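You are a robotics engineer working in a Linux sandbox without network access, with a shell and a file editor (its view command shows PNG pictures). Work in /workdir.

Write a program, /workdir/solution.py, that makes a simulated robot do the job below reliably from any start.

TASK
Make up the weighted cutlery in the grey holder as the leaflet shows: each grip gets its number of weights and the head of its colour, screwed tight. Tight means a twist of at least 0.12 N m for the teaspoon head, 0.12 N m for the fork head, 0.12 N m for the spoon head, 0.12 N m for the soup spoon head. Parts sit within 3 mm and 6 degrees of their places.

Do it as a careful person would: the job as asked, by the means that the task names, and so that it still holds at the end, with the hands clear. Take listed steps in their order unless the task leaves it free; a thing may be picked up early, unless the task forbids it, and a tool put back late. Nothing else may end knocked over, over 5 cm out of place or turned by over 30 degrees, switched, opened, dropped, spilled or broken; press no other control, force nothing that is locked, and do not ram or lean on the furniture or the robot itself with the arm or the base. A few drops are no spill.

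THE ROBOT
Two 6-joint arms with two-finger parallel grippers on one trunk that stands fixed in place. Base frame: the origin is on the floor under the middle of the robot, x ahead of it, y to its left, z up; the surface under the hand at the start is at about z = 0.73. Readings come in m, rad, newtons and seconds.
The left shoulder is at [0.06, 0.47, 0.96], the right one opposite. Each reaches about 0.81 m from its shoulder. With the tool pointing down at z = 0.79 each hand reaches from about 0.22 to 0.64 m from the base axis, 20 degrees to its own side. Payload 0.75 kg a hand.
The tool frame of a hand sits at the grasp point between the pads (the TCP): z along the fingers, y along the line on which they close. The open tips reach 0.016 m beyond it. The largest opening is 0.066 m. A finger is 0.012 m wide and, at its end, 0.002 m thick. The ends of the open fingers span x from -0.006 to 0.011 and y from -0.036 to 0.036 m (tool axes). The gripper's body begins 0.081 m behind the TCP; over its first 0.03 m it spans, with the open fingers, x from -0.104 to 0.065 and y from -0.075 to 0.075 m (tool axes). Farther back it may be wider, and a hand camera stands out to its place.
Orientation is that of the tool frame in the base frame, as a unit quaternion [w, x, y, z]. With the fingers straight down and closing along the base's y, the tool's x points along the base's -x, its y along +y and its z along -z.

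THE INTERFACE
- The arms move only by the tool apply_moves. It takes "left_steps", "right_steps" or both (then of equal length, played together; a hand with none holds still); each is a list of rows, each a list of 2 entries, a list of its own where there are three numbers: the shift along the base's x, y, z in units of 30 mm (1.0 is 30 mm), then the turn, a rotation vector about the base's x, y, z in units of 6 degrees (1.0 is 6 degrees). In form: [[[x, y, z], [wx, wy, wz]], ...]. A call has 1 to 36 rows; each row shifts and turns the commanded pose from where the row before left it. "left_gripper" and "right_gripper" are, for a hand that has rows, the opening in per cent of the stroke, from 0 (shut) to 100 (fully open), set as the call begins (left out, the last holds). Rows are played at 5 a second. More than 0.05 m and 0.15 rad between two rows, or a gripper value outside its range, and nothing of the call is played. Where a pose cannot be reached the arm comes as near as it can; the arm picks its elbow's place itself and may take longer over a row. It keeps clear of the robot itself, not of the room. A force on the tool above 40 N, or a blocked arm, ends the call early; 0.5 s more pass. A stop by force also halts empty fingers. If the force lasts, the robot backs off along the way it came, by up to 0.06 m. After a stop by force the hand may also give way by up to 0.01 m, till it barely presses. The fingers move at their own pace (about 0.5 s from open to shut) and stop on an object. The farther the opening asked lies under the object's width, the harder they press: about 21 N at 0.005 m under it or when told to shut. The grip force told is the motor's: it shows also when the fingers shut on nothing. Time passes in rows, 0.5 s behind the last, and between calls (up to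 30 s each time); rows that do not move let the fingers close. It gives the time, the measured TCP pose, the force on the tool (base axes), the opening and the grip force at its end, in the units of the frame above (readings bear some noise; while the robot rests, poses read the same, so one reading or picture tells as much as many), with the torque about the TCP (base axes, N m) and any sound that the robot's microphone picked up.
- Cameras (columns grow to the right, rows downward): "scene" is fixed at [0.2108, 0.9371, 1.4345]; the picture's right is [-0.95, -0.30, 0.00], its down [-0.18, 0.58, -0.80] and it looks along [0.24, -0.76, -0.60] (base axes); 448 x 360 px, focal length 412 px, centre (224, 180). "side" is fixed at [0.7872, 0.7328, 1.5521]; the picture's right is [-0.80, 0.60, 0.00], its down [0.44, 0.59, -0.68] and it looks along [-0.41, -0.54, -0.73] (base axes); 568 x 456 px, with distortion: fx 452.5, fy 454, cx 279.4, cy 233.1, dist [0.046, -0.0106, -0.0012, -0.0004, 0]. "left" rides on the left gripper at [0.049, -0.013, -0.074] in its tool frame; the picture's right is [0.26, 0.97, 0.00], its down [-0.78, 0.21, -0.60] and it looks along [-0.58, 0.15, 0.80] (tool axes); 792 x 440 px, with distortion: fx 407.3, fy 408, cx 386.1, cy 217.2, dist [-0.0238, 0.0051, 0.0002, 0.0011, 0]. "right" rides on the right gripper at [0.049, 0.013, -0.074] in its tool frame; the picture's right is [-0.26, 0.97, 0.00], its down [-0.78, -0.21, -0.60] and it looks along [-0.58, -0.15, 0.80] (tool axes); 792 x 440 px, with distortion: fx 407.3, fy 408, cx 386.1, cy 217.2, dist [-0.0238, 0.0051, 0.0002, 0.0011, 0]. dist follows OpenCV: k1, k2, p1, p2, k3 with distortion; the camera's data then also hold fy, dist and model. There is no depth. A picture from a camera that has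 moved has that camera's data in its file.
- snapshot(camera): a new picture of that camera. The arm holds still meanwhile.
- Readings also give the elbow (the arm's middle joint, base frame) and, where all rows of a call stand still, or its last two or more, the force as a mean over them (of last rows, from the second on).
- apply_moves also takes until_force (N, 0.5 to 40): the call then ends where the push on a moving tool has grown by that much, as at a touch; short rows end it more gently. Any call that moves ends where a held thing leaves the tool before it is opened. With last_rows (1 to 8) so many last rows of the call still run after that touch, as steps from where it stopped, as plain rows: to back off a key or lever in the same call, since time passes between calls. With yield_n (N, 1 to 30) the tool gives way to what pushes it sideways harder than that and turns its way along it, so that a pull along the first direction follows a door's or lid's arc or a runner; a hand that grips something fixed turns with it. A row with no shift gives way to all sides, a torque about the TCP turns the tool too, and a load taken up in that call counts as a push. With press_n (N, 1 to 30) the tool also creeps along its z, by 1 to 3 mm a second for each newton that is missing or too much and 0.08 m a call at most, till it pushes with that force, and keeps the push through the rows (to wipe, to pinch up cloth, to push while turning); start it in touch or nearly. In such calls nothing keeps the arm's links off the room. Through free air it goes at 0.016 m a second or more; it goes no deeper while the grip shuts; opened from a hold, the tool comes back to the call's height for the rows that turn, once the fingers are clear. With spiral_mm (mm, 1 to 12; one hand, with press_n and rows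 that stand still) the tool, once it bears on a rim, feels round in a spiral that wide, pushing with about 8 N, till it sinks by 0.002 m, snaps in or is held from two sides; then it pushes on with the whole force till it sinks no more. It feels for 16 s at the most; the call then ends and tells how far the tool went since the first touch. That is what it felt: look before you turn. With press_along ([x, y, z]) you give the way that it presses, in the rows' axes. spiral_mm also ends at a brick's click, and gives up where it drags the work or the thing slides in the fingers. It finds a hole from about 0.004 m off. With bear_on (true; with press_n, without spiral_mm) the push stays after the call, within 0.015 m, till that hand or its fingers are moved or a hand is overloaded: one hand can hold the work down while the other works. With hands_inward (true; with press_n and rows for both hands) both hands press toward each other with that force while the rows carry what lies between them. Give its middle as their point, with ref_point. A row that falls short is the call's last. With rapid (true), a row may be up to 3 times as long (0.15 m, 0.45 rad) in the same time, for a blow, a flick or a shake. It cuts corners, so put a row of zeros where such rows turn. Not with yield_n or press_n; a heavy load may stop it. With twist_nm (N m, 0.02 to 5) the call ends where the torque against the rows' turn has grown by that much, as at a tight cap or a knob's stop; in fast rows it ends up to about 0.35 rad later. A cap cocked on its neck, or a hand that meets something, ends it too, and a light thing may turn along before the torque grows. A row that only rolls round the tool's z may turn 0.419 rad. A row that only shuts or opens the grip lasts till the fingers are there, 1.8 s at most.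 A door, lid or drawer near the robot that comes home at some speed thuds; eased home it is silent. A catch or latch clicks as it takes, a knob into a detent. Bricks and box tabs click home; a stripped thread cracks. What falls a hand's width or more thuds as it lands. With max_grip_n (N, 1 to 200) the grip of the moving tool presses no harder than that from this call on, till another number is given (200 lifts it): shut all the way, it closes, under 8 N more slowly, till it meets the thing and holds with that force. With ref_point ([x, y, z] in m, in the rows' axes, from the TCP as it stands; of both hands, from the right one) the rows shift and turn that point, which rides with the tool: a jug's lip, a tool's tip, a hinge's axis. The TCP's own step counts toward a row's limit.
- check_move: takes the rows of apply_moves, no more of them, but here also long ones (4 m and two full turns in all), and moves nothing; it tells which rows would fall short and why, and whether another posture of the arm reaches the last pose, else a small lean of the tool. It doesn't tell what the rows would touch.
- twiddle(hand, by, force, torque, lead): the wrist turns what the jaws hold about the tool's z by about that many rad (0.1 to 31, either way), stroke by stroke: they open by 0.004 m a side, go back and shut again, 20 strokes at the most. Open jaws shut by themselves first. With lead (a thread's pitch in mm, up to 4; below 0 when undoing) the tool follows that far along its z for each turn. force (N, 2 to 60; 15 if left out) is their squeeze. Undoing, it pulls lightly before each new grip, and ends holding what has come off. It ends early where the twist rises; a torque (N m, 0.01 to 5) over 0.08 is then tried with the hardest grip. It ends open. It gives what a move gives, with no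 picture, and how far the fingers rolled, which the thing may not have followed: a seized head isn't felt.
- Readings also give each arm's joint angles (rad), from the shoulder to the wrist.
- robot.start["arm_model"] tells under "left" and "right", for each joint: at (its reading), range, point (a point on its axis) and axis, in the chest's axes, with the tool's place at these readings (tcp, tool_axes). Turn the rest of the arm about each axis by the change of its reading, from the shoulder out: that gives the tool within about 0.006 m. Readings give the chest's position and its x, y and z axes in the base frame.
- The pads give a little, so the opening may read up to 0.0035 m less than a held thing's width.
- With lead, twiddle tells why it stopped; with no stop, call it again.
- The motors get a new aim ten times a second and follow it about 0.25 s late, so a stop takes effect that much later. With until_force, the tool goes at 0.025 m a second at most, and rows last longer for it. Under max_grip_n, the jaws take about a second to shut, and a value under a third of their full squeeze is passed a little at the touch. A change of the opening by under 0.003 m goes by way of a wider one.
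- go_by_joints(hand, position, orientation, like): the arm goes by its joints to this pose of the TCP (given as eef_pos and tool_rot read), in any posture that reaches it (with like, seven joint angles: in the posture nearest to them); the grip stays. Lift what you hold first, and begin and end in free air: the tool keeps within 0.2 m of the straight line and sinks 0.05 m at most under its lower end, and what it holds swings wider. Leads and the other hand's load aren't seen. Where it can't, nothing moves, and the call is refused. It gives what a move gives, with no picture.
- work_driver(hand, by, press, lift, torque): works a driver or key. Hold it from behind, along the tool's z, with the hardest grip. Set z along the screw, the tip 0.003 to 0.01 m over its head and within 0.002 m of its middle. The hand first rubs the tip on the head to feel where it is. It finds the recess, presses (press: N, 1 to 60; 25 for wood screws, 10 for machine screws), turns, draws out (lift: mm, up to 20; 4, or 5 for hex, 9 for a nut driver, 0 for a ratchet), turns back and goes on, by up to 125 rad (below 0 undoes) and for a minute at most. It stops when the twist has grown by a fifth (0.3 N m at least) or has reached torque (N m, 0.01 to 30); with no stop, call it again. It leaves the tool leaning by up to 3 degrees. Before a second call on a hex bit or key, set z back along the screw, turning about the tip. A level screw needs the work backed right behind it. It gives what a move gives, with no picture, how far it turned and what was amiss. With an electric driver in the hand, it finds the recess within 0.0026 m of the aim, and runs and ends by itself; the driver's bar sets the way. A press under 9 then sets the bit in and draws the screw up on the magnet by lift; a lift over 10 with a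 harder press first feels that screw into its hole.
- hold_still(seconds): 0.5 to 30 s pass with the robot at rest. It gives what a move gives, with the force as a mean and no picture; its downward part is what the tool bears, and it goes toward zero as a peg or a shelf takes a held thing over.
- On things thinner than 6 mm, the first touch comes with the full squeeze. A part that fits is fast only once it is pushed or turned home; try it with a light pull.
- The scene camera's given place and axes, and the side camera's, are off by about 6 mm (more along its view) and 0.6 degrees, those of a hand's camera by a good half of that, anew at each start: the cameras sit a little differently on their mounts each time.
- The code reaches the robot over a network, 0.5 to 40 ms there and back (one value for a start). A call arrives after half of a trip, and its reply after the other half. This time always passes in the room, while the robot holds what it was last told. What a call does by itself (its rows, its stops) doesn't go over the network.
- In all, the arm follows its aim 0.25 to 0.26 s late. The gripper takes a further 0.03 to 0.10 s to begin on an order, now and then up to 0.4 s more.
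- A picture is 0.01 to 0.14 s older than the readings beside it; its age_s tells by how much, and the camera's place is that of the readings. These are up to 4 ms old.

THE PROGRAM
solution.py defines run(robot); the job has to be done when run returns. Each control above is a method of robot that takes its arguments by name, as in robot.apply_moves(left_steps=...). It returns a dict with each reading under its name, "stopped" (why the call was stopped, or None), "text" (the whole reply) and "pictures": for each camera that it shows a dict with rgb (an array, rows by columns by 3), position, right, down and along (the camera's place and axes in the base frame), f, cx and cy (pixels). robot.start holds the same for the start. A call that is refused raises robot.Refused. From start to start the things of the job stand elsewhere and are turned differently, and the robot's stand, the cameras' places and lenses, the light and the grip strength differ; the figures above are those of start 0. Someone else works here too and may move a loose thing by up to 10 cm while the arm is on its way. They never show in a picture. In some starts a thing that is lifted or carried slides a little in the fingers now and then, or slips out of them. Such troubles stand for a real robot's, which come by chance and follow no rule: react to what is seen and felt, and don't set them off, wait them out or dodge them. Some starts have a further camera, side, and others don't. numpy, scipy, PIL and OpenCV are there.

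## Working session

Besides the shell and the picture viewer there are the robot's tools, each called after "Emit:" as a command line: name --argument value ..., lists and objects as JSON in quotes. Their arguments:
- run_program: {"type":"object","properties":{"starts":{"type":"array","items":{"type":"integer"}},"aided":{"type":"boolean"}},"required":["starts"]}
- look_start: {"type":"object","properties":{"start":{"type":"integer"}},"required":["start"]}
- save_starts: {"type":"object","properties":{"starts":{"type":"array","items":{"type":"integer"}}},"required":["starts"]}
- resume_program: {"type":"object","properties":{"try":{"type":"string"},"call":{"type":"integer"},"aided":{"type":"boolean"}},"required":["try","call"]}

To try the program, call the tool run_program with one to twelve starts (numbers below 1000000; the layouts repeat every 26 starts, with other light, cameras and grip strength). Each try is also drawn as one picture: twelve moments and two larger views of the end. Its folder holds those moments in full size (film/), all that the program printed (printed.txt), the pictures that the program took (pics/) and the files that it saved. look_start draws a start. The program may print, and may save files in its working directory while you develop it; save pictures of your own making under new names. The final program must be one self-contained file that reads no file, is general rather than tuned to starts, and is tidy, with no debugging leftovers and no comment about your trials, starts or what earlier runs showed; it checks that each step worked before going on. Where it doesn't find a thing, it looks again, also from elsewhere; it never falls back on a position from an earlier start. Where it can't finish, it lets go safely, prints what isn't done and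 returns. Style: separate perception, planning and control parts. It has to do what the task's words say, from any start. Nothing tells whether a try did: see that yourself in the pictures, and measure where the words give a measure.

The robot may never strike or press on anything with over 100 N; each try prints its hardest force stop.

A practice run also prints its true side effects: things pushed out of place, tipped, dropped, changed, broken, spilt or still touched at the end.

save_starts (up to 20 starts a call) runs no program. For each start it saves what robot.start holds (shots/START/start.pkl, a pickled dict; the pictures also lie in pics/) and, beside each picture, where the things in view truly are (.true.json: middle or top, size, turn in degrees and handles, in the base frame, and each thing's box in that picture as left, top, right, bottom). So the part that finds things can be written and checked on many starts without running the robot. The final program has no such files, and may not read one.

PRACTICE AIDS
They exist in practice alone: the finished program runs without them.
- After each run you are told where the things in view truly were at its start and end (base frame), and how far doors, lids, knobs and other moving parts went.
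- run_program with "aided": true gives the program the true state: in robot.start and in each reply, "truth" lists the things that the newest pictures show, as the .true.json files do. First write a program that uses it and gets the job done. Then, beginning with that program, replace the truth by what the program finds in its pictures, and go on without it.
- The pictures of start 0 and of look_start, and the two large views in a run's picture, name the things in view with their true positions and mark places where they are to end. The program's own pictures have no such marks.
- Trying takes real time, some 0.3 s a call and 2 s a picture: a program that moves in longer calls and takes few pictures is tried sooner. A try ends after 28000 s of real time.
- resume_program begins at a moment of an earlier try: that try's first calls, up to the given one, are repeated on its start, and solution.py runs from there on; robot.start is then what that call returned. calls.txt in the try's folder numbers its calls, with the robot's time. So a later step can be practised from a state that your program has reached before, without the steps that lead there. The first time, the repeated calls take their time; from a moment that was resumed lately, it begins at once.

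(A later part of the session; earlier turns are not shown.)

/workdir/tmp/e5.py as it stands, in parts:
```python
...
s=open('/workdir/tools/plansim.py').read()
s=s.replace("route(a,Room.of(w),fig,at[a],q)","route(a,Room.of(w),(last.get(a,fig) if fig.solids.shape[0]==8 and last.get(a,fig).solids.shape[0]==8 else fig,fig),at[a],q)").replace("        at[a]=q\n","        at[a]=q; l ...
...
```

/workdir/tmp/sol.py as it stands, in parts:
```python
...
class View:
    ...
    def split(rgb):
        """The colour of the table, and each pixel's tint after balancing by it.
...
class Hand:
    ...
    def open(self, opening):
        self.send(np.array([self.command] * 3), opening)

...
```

View /workdir/tmp/v.png

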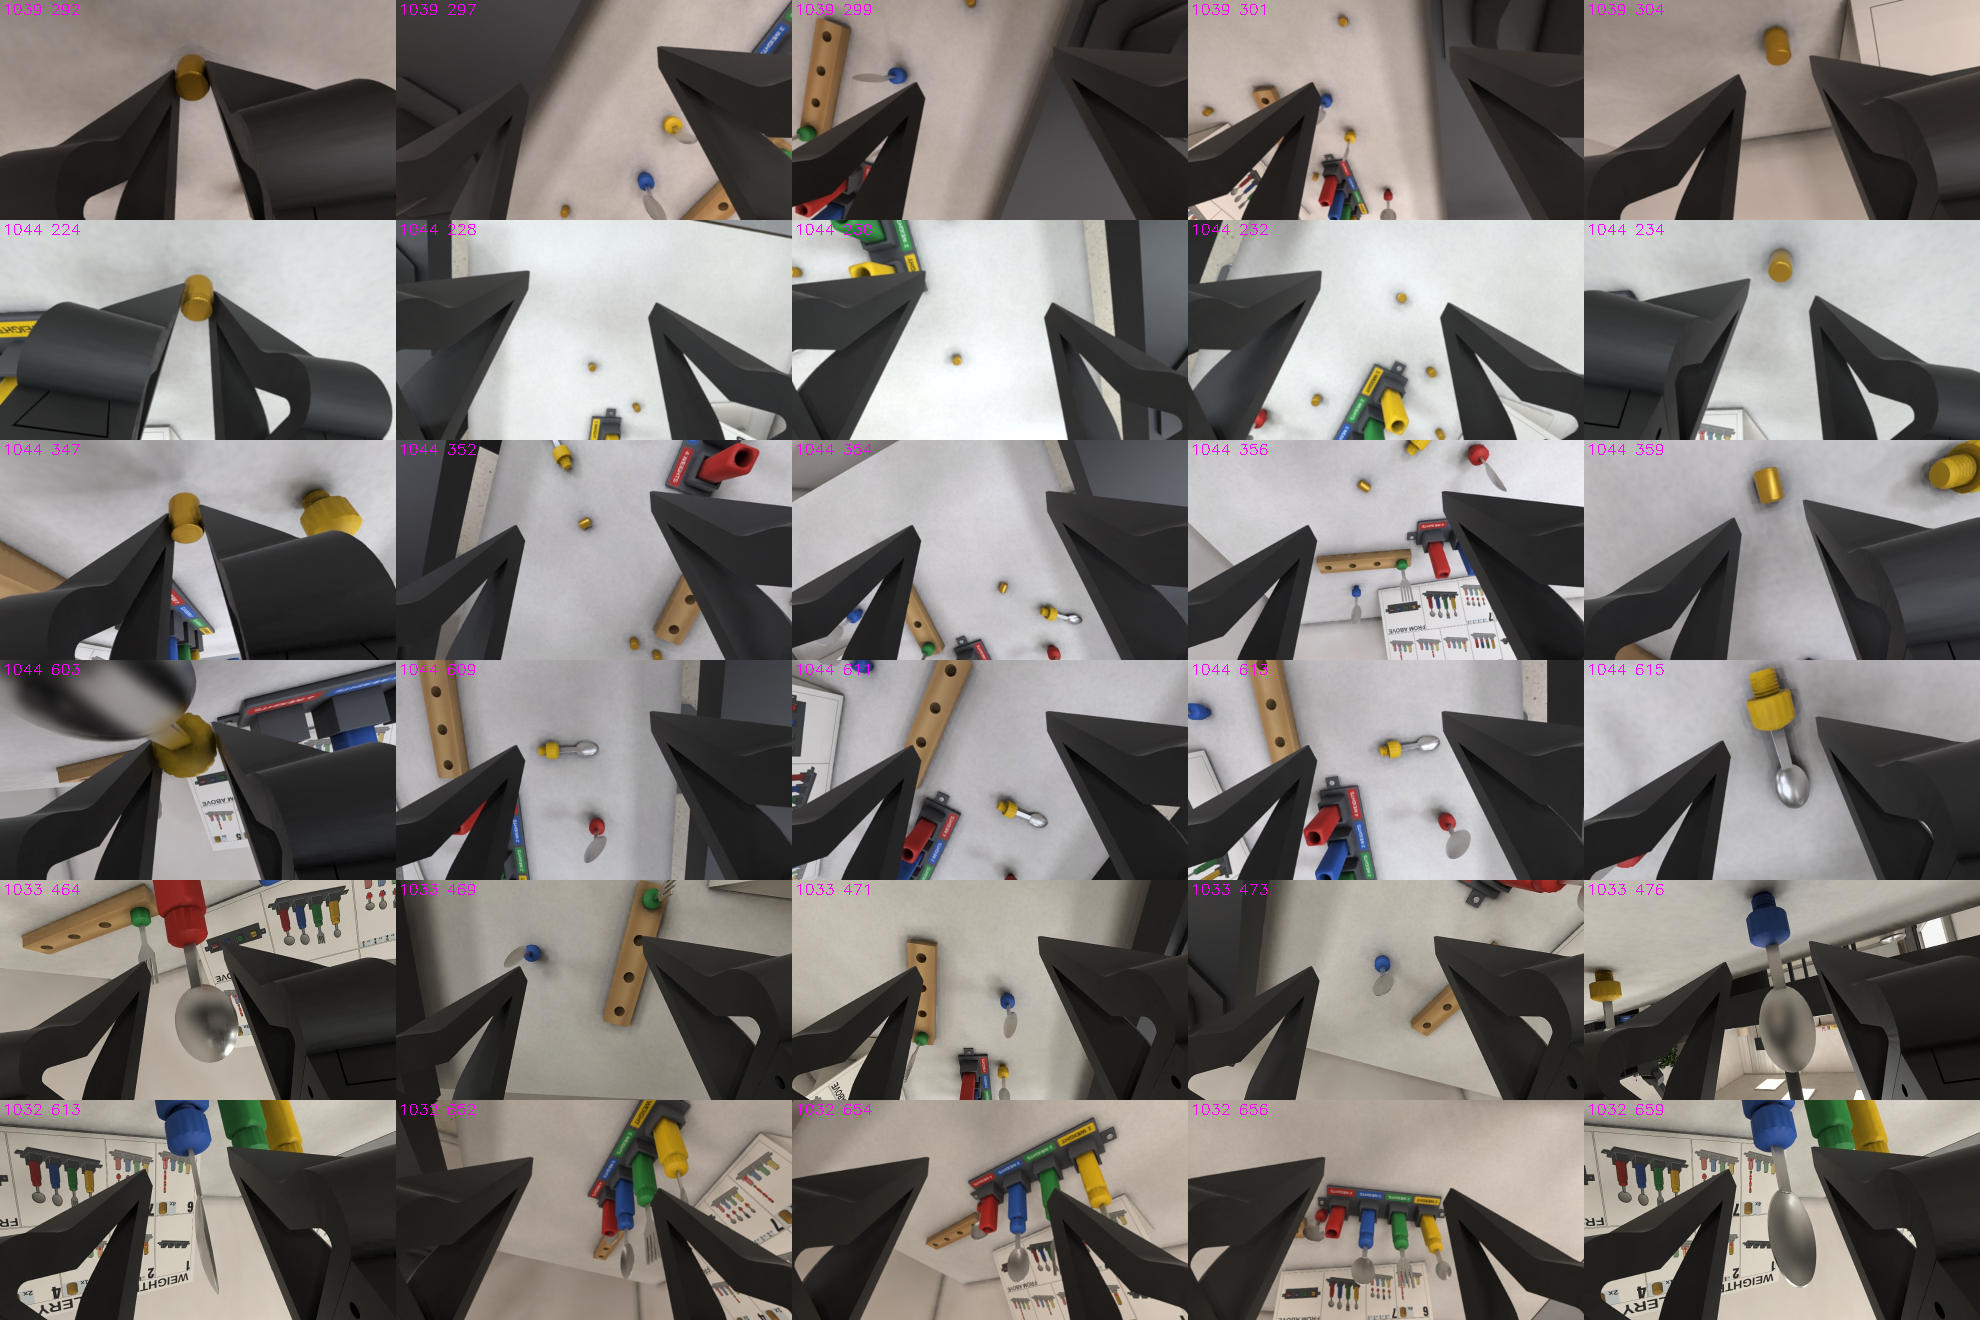

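```bash
cd /workdir; cat > tmp/z5.py <<'E'
import cv2, numpy as np, sys, glob, os
run,a,b=sys.argv[1],int(sys.argv[2]),int(sys.argv[3]); W=int(sys.argv[4]) if len(sys.argv)>4 else 280
fs=sorted((f for f in glob.glob(f'runs/{run}/pics/*.png') if 'left' in f or 'right' in f), key=lambda f:int(os.path.basename(f).split('_')[0]))[2:]
ns=[int(l.split()[0]) for l in open(f'runs/{run}/calls.txt') if 'snapshot' in l]
T=[]
for f,n in zip(fs,ns):
    if a<=n<=b:
        im=cv2.resize(cv2.imread(f),(W,W*440//792),interpolation=cv2.INTER_AREA); cv2.putText(im,str(n)+os.path.basename(f).split('_')[1][0],(2,14),0,.5,(255,0,255),1); T.append(im)
c=1960//W; T+=[T[0]*0]*(-len(T)%c)
cv2.imwrite(sys.argv[5] if len(sys.argv)>5 else 'tmp/v.png',np.vstack([np.hstack(T[i:i+c]) for i in range(0,len(T),c)]))
E
python3 tmp/z5.py 033_start1044 36 348 245; python3 tmp/z5.py 033_start1043 36 130 280 tmp/v2.png
```

```text
(no output)
```

View /workdir/tmp/v.png

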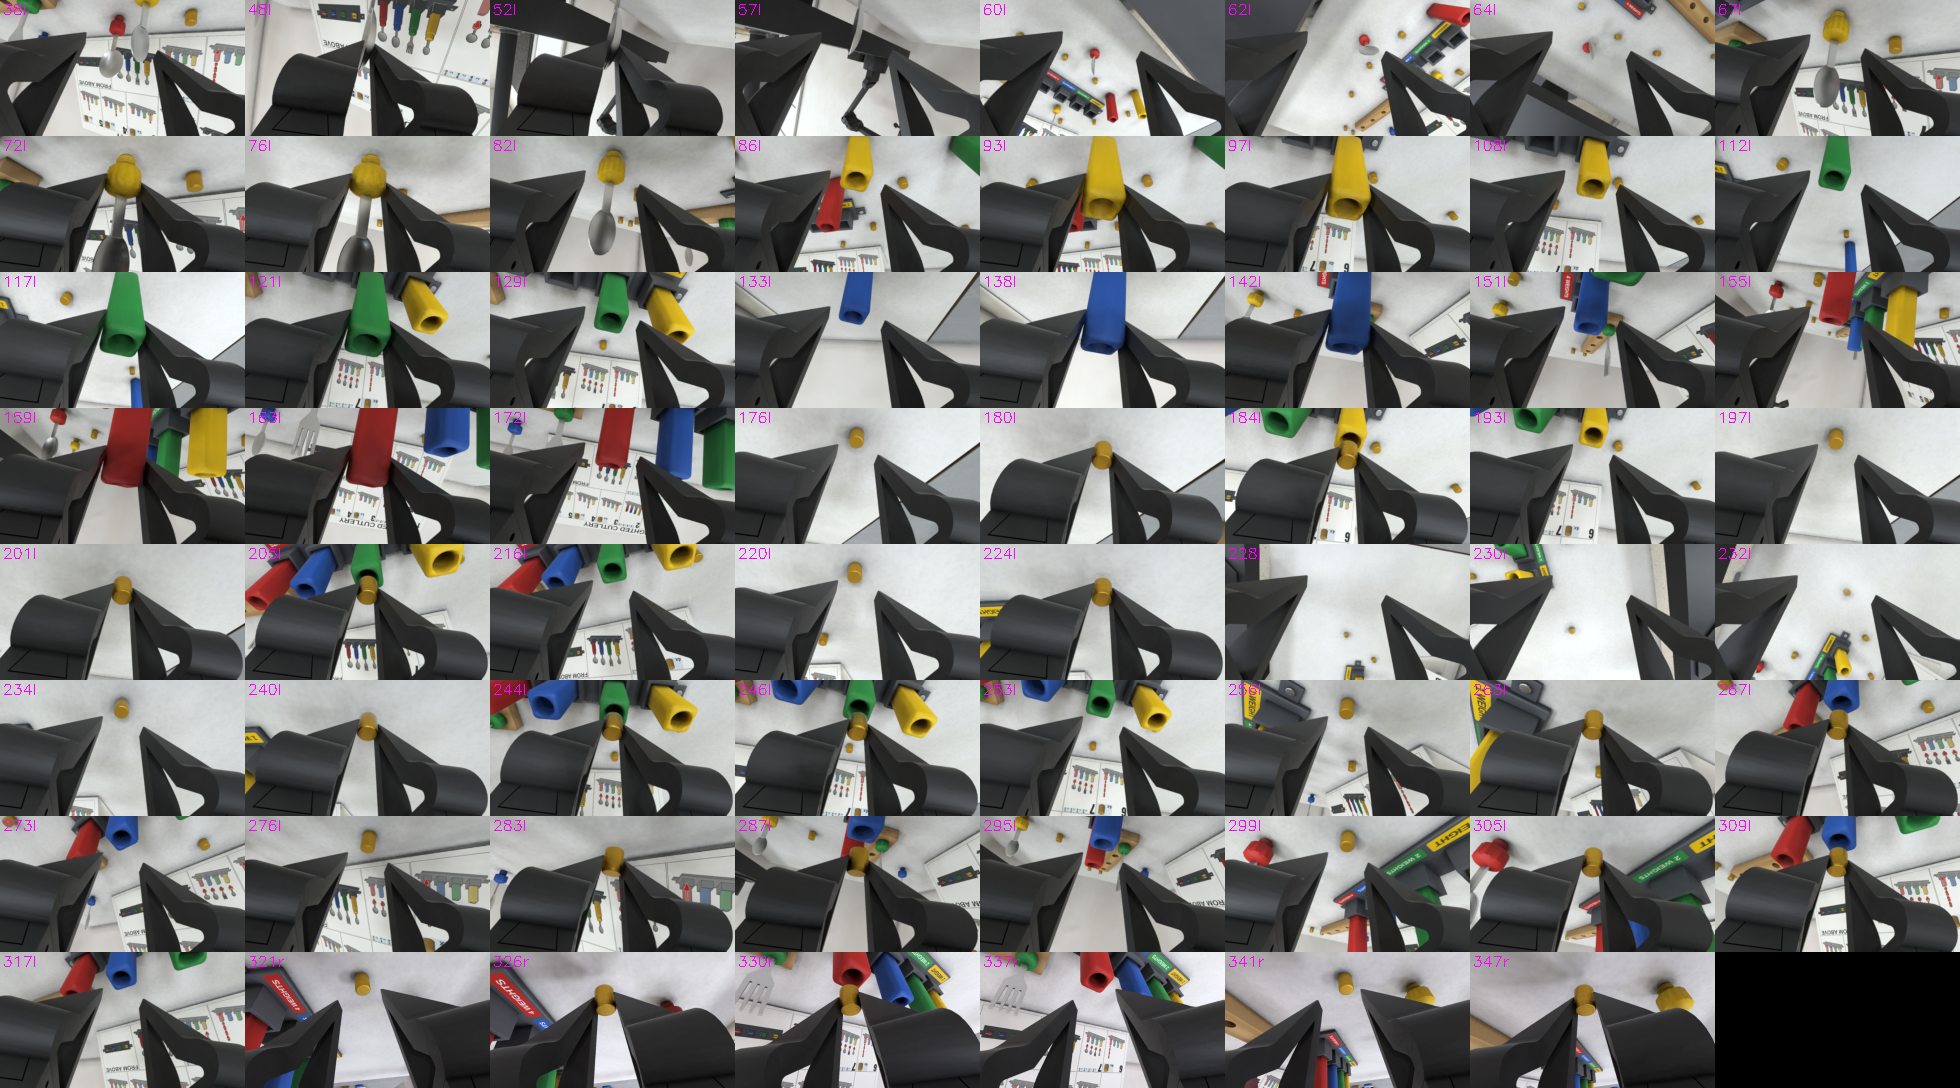

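View /workdir/tmp/v2.png

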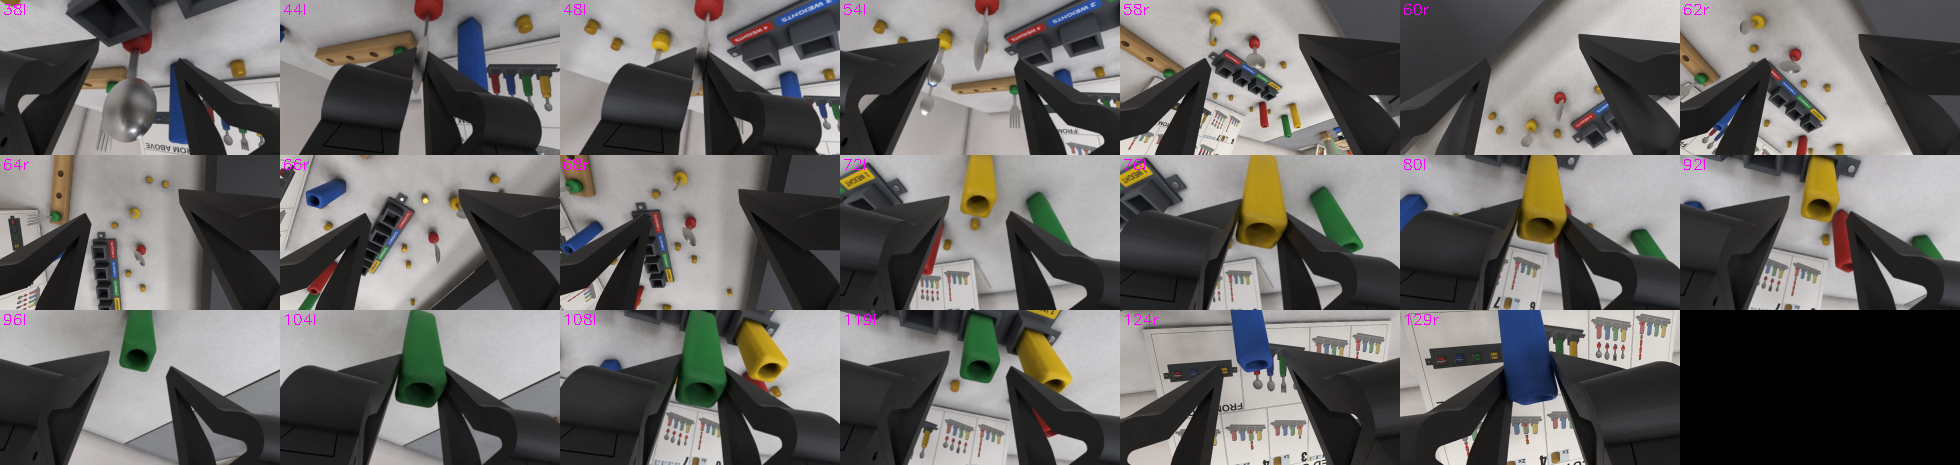

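```bash
cd /workdir; sed -n '346,352p' runs/033_start1044/calls.txt; sed -n '463,469p' runs/033_start1033/calls.txt; sed -n '638,652p' runs/033_start1032/calls.txt
cat > solution.py <<'E'
def run(robot):
    print(robot.start["stopped"]); print(robot.start["text"][:900])
    for camera in ("scene", "side", "right"):
        try: robot.snapshot(camera=camera)
        except robot.Refused: pass
E
```

```text
346 558.4 s apply_moves
347 558.4 s snapshot
348 560.2 s apply_moves
349 561.0 s apply_moves
350 561.8 s go_by_joints
351 567.2 s apply_moves
352 567.2 s snapshot
463 834.2 s apply_moves
464 834.2 s snapshot
465 836.5 s apply_moves
466 843.3 s apply_moves
467 844.0 s go_by_joints
468 851.2 s apply_moves
469 851.2 s snapshot
638 1142.0 s apply_moves
639 1143.5 s apply_moves
640 1148.8 s apply_moves
641 1150.1 s apply_moves
642 1153.5 s apply_moves
643 1154.8 s apply_moves
644 1156.3 s apply_moves
645 1157.8 s apply_moves
646 1159.3 s apply_moves
647 1160.8 s apply_moves
648 1162.2 s apply_moves
649 1164.3 s apply_moves
650 1168.6 s apply_moves
651 1172.4 s apply_moves
652 1172.4 s snapshot
```

Emit:
resume_program --try "033_start1044" --call 348

```text
start 1044: the program ran to its end; ended at 560 s after 3 calls; force stops 0; side effects: none; picture: runs/034_start1044/film.png
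truly, at the start (base frame, m): cutlery grip middle [0.355, 0.244, 0.784], turned 152.0 degrees; grip weight middle [0.407, 0.096, 0.74], turned 18.0 degrees; cutlery grip middle [0.385, 0.394, 0.784], turned 178.0 degrees; grip weight middle [0.671, 0.128, 0.74], turned 93.0 degrees; grip weight middle [0.4, -0.031, 0.74], turned -72.0 degrees; cutlery grip middle [0.701, 0.519, 0.784], turned -25.0 degrees; grip weight middle [0.445, 0.312, 0.74], turned 111.0 degrees; grip weight middle [0.43, -0.161, 0.74], turned 79.0 degrees; grip weight middle [0.632, 0.485, 0.74], turned -8.0 degrees; cutlery grip middle [0.426, 0.187, 0.784], turned -85.0 degrees; grip weight middle [0.536, -0.342, 0.74], turned -50.0 degrees; grip weight middle [0.519, 0.538, 0.74], turned -78.0 degrees; grip weight middle [0.586, -0.349, 0.74], turned -161.0 degrees; grip weight middle [0.579, 0.241, 0.74], turned -34.0 degrees; teaspoon head middle [0.606, 0.074, 0.781], turned -146.0 degrees; fork head middle [0.59, -0.094, 0.799], turned -91.0 degrees
truly, at the end (base frame, m): cutlery grip middle [0.52, 0.174, 0.792], turned -180.0 degrees; grip weight middle [0.52, 0.043, 0.794], turned 59.0 degrees; cutlery grip middle [0.521, 0.108, 0.792], turned 180.0 degrees; grip weight middle [0.52, 0.043, 0.774], turned 34.0 degrees; grip weight middle [0.52, -0.024, 0.754], turned -129.0 degrees; cutlery grip middle [0.52, 0.043, 0.792], turned -90.0 degrees; grip weight middle [0.52, 0.108, 0.774], turned -150.0 degrees; grip weight middle [0.367, -0.146, 0.75], turned 62.0 degrees; cutlery grip middle [0.52, -0.024, 0.792], turned 0.0 degrees; grip weight middle [0.536, -0.342, 0.74], turned -50.0 degrees; grip weight middle [0.586, -0.349, 0.74], turned -161.0 degrees; grip weight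 middle [0.521, 0.044, 0.754], turned -10.0 degrees; teaspoon head middle [0.332, -0.107, 0.782], turned 176.0 degrees; fork head middle [0.59, -0.094, 0.799], turned -91.0 degrees; spoon head middle [0.724, -0.232, 0.79], turned -61.0 degrees; soup spoon head middle [0.327, 0.024, 0.786], turned -139.0 degrees
None
time: 560.2
left_eef_pos: [0.2978, 0.4705, 1.0484]
left_tool_rot: [-0.003, -0.014, 1.0, -0.003]
left_force: [0.0, -0.5, -0.8]
left_torque: [0.0, -0.02, 0.0]
left_grip_width: 0.0337
left_grip_force: 0.1
left_joint angles: [-0.005, -0.396, 0.0, 2.005, 0.005, 1.538, 0.021]
left_elbow: [0.0014, 0.4713, 1.2625]
right_eef_pos: [0.4283, -0.1643, 0.8955]
right_tool_rot: [-0.112, 0.702, -0.695, -0.105]
right_force: [0.7, 0.4, -3.9]
right_torque: [0.12, -0.1, -0.04]
right_grip_width: 0.0
right_grip_force: 20.7
right_joint angles: [0.59, 0.394, 0.0, 1.618, 0.304, 0.97, -1.145]
right_elbow: [0.2026, -0.3745, 1.2136]
right joints allow a turn about the tool's z of: [4.189, -1.92]
chest position: [-0.0001, -0.0001, 0.96]
chest axes: [[1.0, 0.0, 0.0], [0.0, 1.0, 0.0], [0.0, 0.0, 1.0]]
heard: thud
```

Emit:
resume_program --try "033_start1033" --call 466

```text
start 1033: the program ran to its end; ended at 843 s after 3 calls; force stops 0; side effects: none; picture: runs/035_start1033/film.png
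truly, at the start (base frame, m): cutlery grip middle [0.566, 0.052, 0.784], turned 30.0 degrees; grip weight middle [0.522, -0.167, 0.74], turned 1.0 degrees; cutlery grip middle [0.329, 0.168, 0.784], turned 54.0 degrees; grip weight middle [0.39, 0.043, 0.74], turned 178.0 degrees; grip weight middle [0.268, -0.34, 0.74], turned -19.0 degrees; cutlery grip middle [0.523, 0.265, 0.784], turned 52.0 degrees; grip weight middle [0.435, 0.316, 0.74], turned 175.0 degrees; grip weight middle [0.368, 0.3, 0.74], turned 174.0 degrees; cutlery grip middle [0.356, -0.047, 0.784], turned -141.0 degrees; grip weight middle [0.623, -0.096, 0.74], turned 13.0 degrees; grip weight middle [0.455, 0.182, 0.74], turned -118.0 degrees; grip weight middle [0.583, -0.181, 0.74], turned -67.0 degrees; grip weight middle [0.471, 0.389, 0.74], turned -115.0 degrees; teaspoon head middle [0.388, -0.113, 0.781], turned -10.0 degrees; fork head middle [0.563, -0.242, 0.799], turned -102.0 degrees; spoon head middle [0.373, -0.324, 0.79], turned -128.0 degrees
truly, at the end (base frame, m): cutlery grip middle [0.47, 0.074, 0.792], turned 90.0 degrees; cutlery grip middle [0.47, 0.008, 0.792], turned 0.0 degrees; grip weight middle [0.47, -0.058, 0.774], turned -111.0 degrees; cutlery grip middle [0.47, -0.058, 0.792], turned 89.0 degrees; grip weight middle [0.471, 0.007, 0.754], turned 134.0 degrees; grip weight middle [0.47, 0.007, 0.774], turned -78.0 degrees; cutlery grip middle [0.47, -0.124, 0.792], turned 179.0 degrees; grip weight middle [0.47, -0.058, 0.754], turned -34.0 degrees; grip weight middle [0.471, 0.074, 0.754], turned -117.0 degrees; teaspoon head middle [0.388, -0.113, 0.781], turned -10.0 degrees; fork head middle [0.563, -0.242, 0.799], turned -102.0 degrees; spoon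 head middle [0.373, -0.324, 0.79], turned -128.0 degrees; soup spoon head middle [0.47, -0.124, 0.888], turned 92.0 degrees; head block middle [0.543, -0.333, 0.741], turned -102.0 degrees; long straw middle [0.545, 0.765, 0.83], turned -90.0 degrees
None
time: 843.3
left_eef_pos: [0.2977, 0.4668, 1.0468]
left_tool_rot: [-0.008, -0.007, 1.0, -0.011]
left_force: [-0.1, -0.1, 0.2]
left_torque: [0.0, 0.03, -0.04]
left_grip_width: 0.0334
left_grip_force: 0.1
left_joint angles: [-0.005, -0.389, 0.0, 2.005, 0.021, 1.541, 0.007]
left_elbow: [0.0019, 0.4692, 1.2595]
right_eef_pos: [0.4126, -0.3426, 1.0378]
right_tool_rot: [-0.089, 0.84, -0.292, -0.448]
right_force: [2.1, 0.4, 1.2]
right_torque: [-0.1, -0.06, -0.06]
right_grip_width: 0.0457
right_grip_force: 0.0
right_joint angles: [0.093, 0.504, 0.0, 1.197, 0.618, 2.185, -2.218]
right_elbow: [0.2553, -0.4538, 1.1921]
right hand out of reach, approached as far as the arm can: row 31 (row 31: joint 5 at its end (1 is at the shoulder); short by 0.004 m and 0.052 rad)
right joints allow a turn about the tool's z of: [5.236, -0.698]
chest position: [-0.0001, -0.0001, 0.9599]
chest axes: [[1.0, 0.0, 0.
```

Emit:
resume_program --try "033_start1032" --call 647

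```text
start 1032: the program ran to its end; ended at 1161 s after 3 calls; force stops 0; side effects: cut spoon is still touched; picture: runs/036_start1032/film.png
truly, at the start (base frame, m): cutlery grip middle [0.558, 0.336, 0.784], turned -22.0 degrees; grip weight middle [0.581, 0.083, 0.74], turned 63.0 degrees; cutlery grip middle [0.523, 0.392, 0.784], turned 83.0 degrees; grip weight middle [0.459, 0.241, 0.74], turned -48.0 degrees; grip weight middle [0.537, -0.243, 0.74], turned 101.0 degrees; cutlery grip middle [0.634, 0.263, 0.784], turned 125.0 degrees; grip weight middle [0.686, 0.361, 0.74], turned 81.0 degrees; grip weight middle [0.507, -0.168, 0.74], turned -57.0 degrees; grip weight middle [0.576, 0.015, 0.74], turned 11.0 degrees; cutlery grip middle [0.367, 0.208, 0.784], turned 138.0 degrees; grip weight middle [0.444, -0.037, 0.74], turned 12.0 degrees; grip weight middle [0.283, 0.353, 0.74], turned 178.0 degrees; grip weight middle [0.338, -0.012, 0.74], turned 138.0 degrees; grip weight middle [0.498, 0.486, 0.74], turned 107.0 degrees; teaspoon head middle [0.451, 0.021, 0.781], turned -153.0 degrees; fork head middle [0.598, -0.133, 0.799], turned -83.0 degrees
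truly, at the end (base frame, m): cutlery grip middle [0.52, 0.174, 0.792], turned -2.0 degrees; grip weight middle [0.52, 0.041, 0.774], turned 56.0 degrees; cutlery grip middle [0.52, 0.108, 0.792], turned 89.0 degrees; grip weight middle [0.521, 0.041, 0.754], turned 9.0 degrees; cutlery grip middle [0.52, 0.041, 0.792], turned 91.0 degrees; grip weight middle [0.519, 0.109, 0.754], turned 76.0 degrees; grip weight middle [0.519, -0.024, 0.774], turned -62.0 degrees; cutlery grip middle [0.52, -0.024, 0.792], turned -180.0 degrees; grip weight middle [0.52, 0.109, 0.774], turned -103.0 degrees; grip weight middle [0.521, 0.042, 0.794], turned 159.0 degrees; teaspoon head middle [0.52, 0.174, 0.883], turned 127.0 degrees; fork head middle [0.52, 0.108, 0.894], turned 86.0 degrees; spoon head middle [0.52, 0.04, 0.896], turned -94.0 degrees; soup spoon head middle [0.546, -0.067, 0.786], turned -107.0 degrees; leaflet middle [0.819, 0.029, 0.863], turned -78.0 degrees; head block middle [0.609, -0.226, 0.741], turned -83.0 degrees
None
time: 1160.8
left_eef_pos: [0.2971, 0.4731, 1.049]
left_tool_rot: [-0.002, 0.006, 1.0, 0.011]
left_force: [0.9, 0.3, -0.2]
left_mean force: [0.1, 0.05, -0.25]
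left_torque: [0.0, 0.0, -0.01]
left_grip_width: 0.0403
left_grip_force: 0.0
left_joint angles: [0.005, -0.4, 0.0, 2.005, -0.023, 1.539, -0.007]
left_elbow: [-0.0024, 0.4709, 1.2603]
right_eef_pos: [0.5159, 0.0476, 0.8801]
right_tool_rot: [0.268, -0.647, 0.676, 0.231]
right_force: [2.6, 2.6, 0.5]
right_mean force: [3.6, 3.57, 0.06]
right_torque: [0.09, -0.04, -0.05]
right_grip_width: 0.0018
right_grip_force: 28.8
right_joint angles: [0.717, 1.04, 0.0, 0.632, 0.576, 0.983, -1.016]
right_elbow: [0.2766, -0.2798, 1.06]
right joints allow a turn about the tool's z of: [4.014, -1.92]
chest position: [0.0, -0.0001, 0.9599]
chest axes: [[1.0, 0.0, 0.0], [0.0, 1.0, 0.0], [0.0, 0.0, 1.0]]
```

```bash
cd /workdir; cp tmp/final_v2.py solution.py; ls runs/036*/pics
```

```text
706_scene.json
706_scene.png
707_side.json
707_side.png
708_right.json
708_right.png
```

```bash
cd /workdir; awk 'NR>=612 && NR<=750 {printf "%s:%.1f%s ", $1, $2-p, ($4=="apply_moves"?"":$4)} {p=$2}' runs/033_start1032/calls.txt; python3 - <<'E'
import cv2, numpy as np
d='runs/036_start1032/pics/'
a=cv2.imread(d+'708_right.png'); b=cv2.imread(d+'707_side.png'); c=cv2.imread(d+'706_scene.png')
e=cv2.imread('runs/033_start1032/pics/669_right.png')
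top=np.hstack([e,a]); bot=np.hstack([cv2.resize(b,(792,636)),cv2.resize(c,(792,636))])
cv2.imwrite('tmp/v.png',np.vstack([top,bot]))
E
```

```text
612:1.5 613:0.0snapshot 614:1.7 615:2.3 616:1.3 617:1.6 618:1.5 619:1.5 620:1.5 621:4.6 622:1.7 623:3.3 624:1.3 625:1.5 626:1.5 627:3.8 628:1.3 629:3.3 630:1.3 631:1.5 632:1.6 633:4.9 634:1.3 635:3.3 636:1.3 637:1.6 638:1.5 639:1.5 640:5.3 641:1.3 642:3.4 643:1.3 644:1.5 645:1.5 646:1.5 647:1.5 648:1.4 649:2.1 650:4.3 651:3.8 652:0.0snapshot 653:2.5 654:0.0snapshot 655:2.8 656:0.0snapshot 657:4.3 658:4.6 659:0.0snapshot 660:1.8 661:2.3 662:1.3 663:1.6 664:1.5 665:1.5 666:1.5 667:1.6 668:4.1 669:1.1 670:3.3 671:1.3 672:1.6 673:1.5 674:1.5 675:3.7 676:1.4 677:3.5 678:1.3 679:1.5 680:1.5 681:4.2 682:1.3 683:3.3 684:1.3 685:1.6 686:1.5 687:1.5 688:4.9 689:1.3 690:3.3 691:1.4 692:1.5 693:1.5 694:4.9 695:1.3 696:3.4 697:1.3 698:1.5 699:1.5 700:1.5 701:5.0 702:1.3 703:3.3 704:1.3 705:1.3 706:1.6 707:6.1 708:1.3 709:3.3 710:1.3 711:1.4 712:1.5 713:1.5 714:1.5 715:1.6 716:1.5 717:4.9 718:1.3 719:3.3 720:1.4 721:1.3 722:1.5 723:1.5 724:1.5 725:5.8 726:1.3 727:3.3 728:1.4 729:1.3 730:1.6 731:1.5 732:1.5 733:1.5 734:1.5 735:6.2 736:1.3 737:3.3 738:1.3 739:1.5 740:1.6 741:1.1 742:0.7go_by_joints 743:1.4 744:1.1 745:1.5 746:1.5 747:1.4 748:0.8go_by_joints 749:1.3 750:1.9 
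```

View /workdir/tmp/v.png

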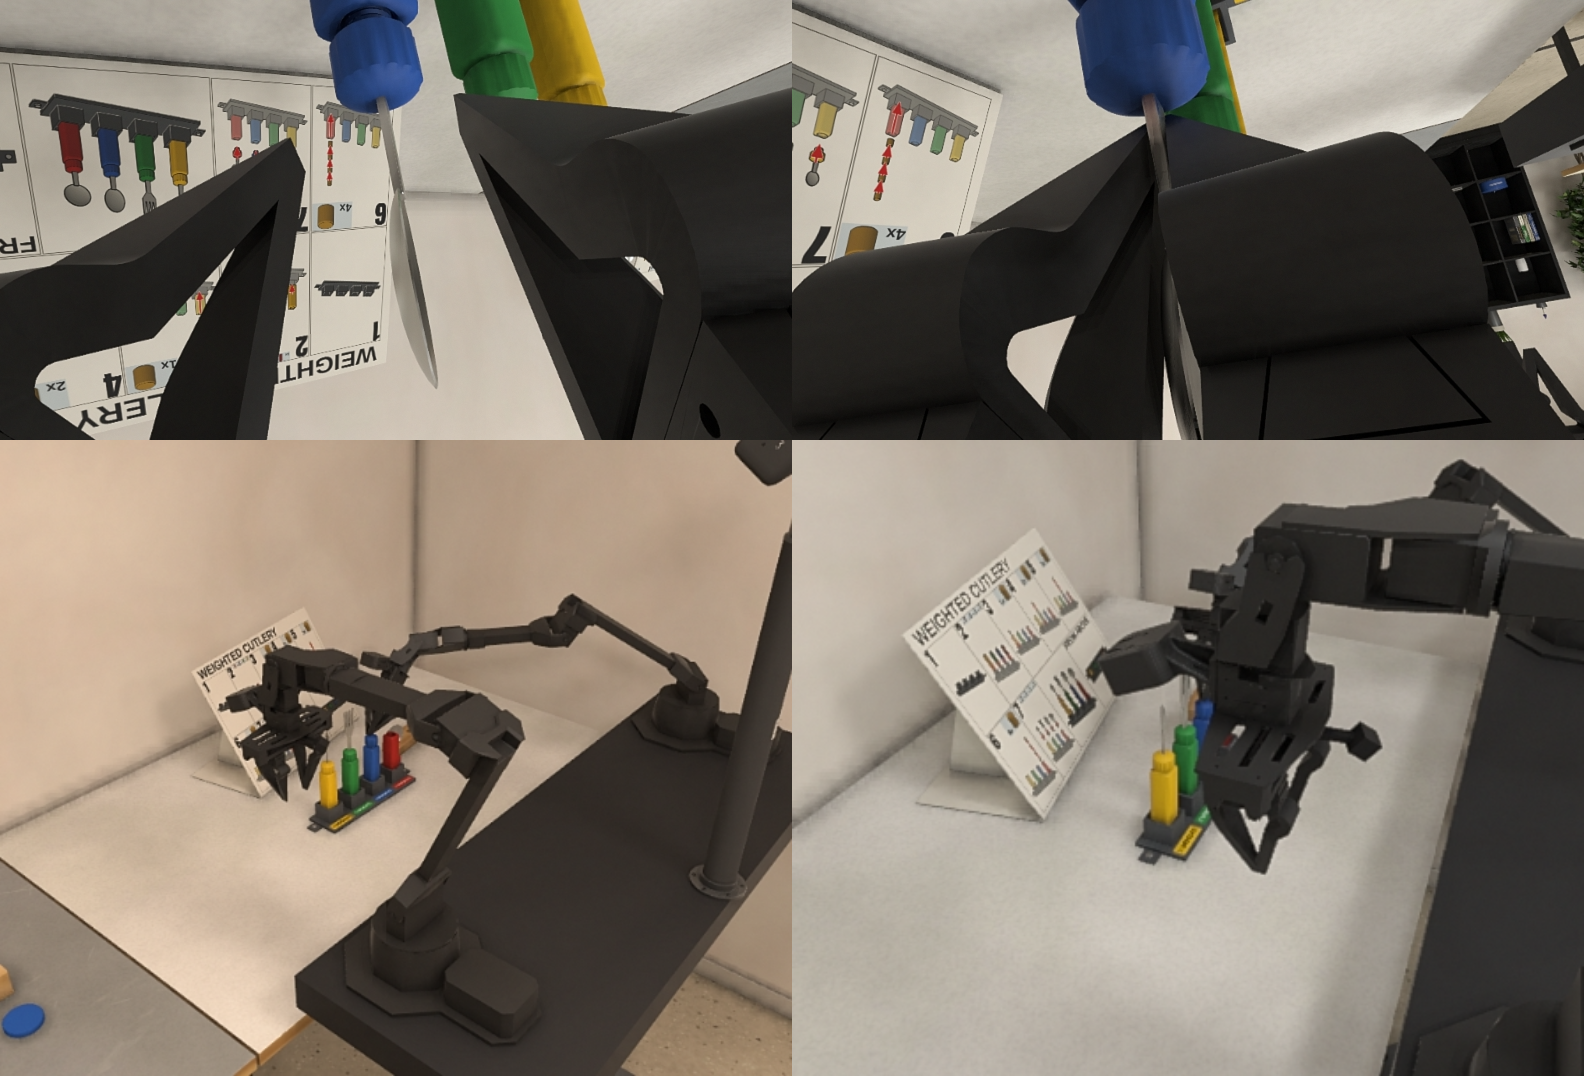

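```bash
cd /workdir; cmp solution.py tmp/final_v2.py && echo same; cat > tools/stops.py <<'E'
import sys,glob
for f in sorted(glob.glob(f'/workdir/runs/{sys.argv[1]}_*/calls.txt')):
    seq=''.join({'apply_moves':'m','snapshot':' ','go_by_joints':'S'}[l.split()[3]] for l in open(f))
    print(f.split('/')[-2], [(len(s), s[-22:].count('S')) for s in seq.split() if len(s)>24])
E
python3 tools/stops.py 033
```

```text
same
033_start1032 [(88, 2), (55, 2), (38, 0), (92, 2), (188, 3)]
033_start1033 [(74, 2), (92, 2), (72, 2), (73, 3)]
033_start1034 [(65, 2), (63, 2), (57, 2), (108, 2)]
033_start1035 [(59, 2), (60, 2), (60, 2), (139, 2)]
033_start1036 [(64, 2), (56, 2), (76, 3), (147, 2)]
033_start1037 [(73, 2), (108, 2), (38, 3), (96, 2), (154, 2)]
033_start1038 [(84, 2), (73, 2), (59, 2), (146, 2)]
033_start1039 [(83, 2), (62, 2), (59, 2), (78, 2)]
033_start1043 [(79, 3), (82, 2), (97, 2), (71, 2)]
033_start1044 [(94, 2), (63, 2), (122, 2), (200, 2)]
033_start1050 [(174, 2), (113, 2), (84, 2), (71, 2)]
033_start1053 [(75, 2), (79, 2), (66, 2), (96, 2)]
```

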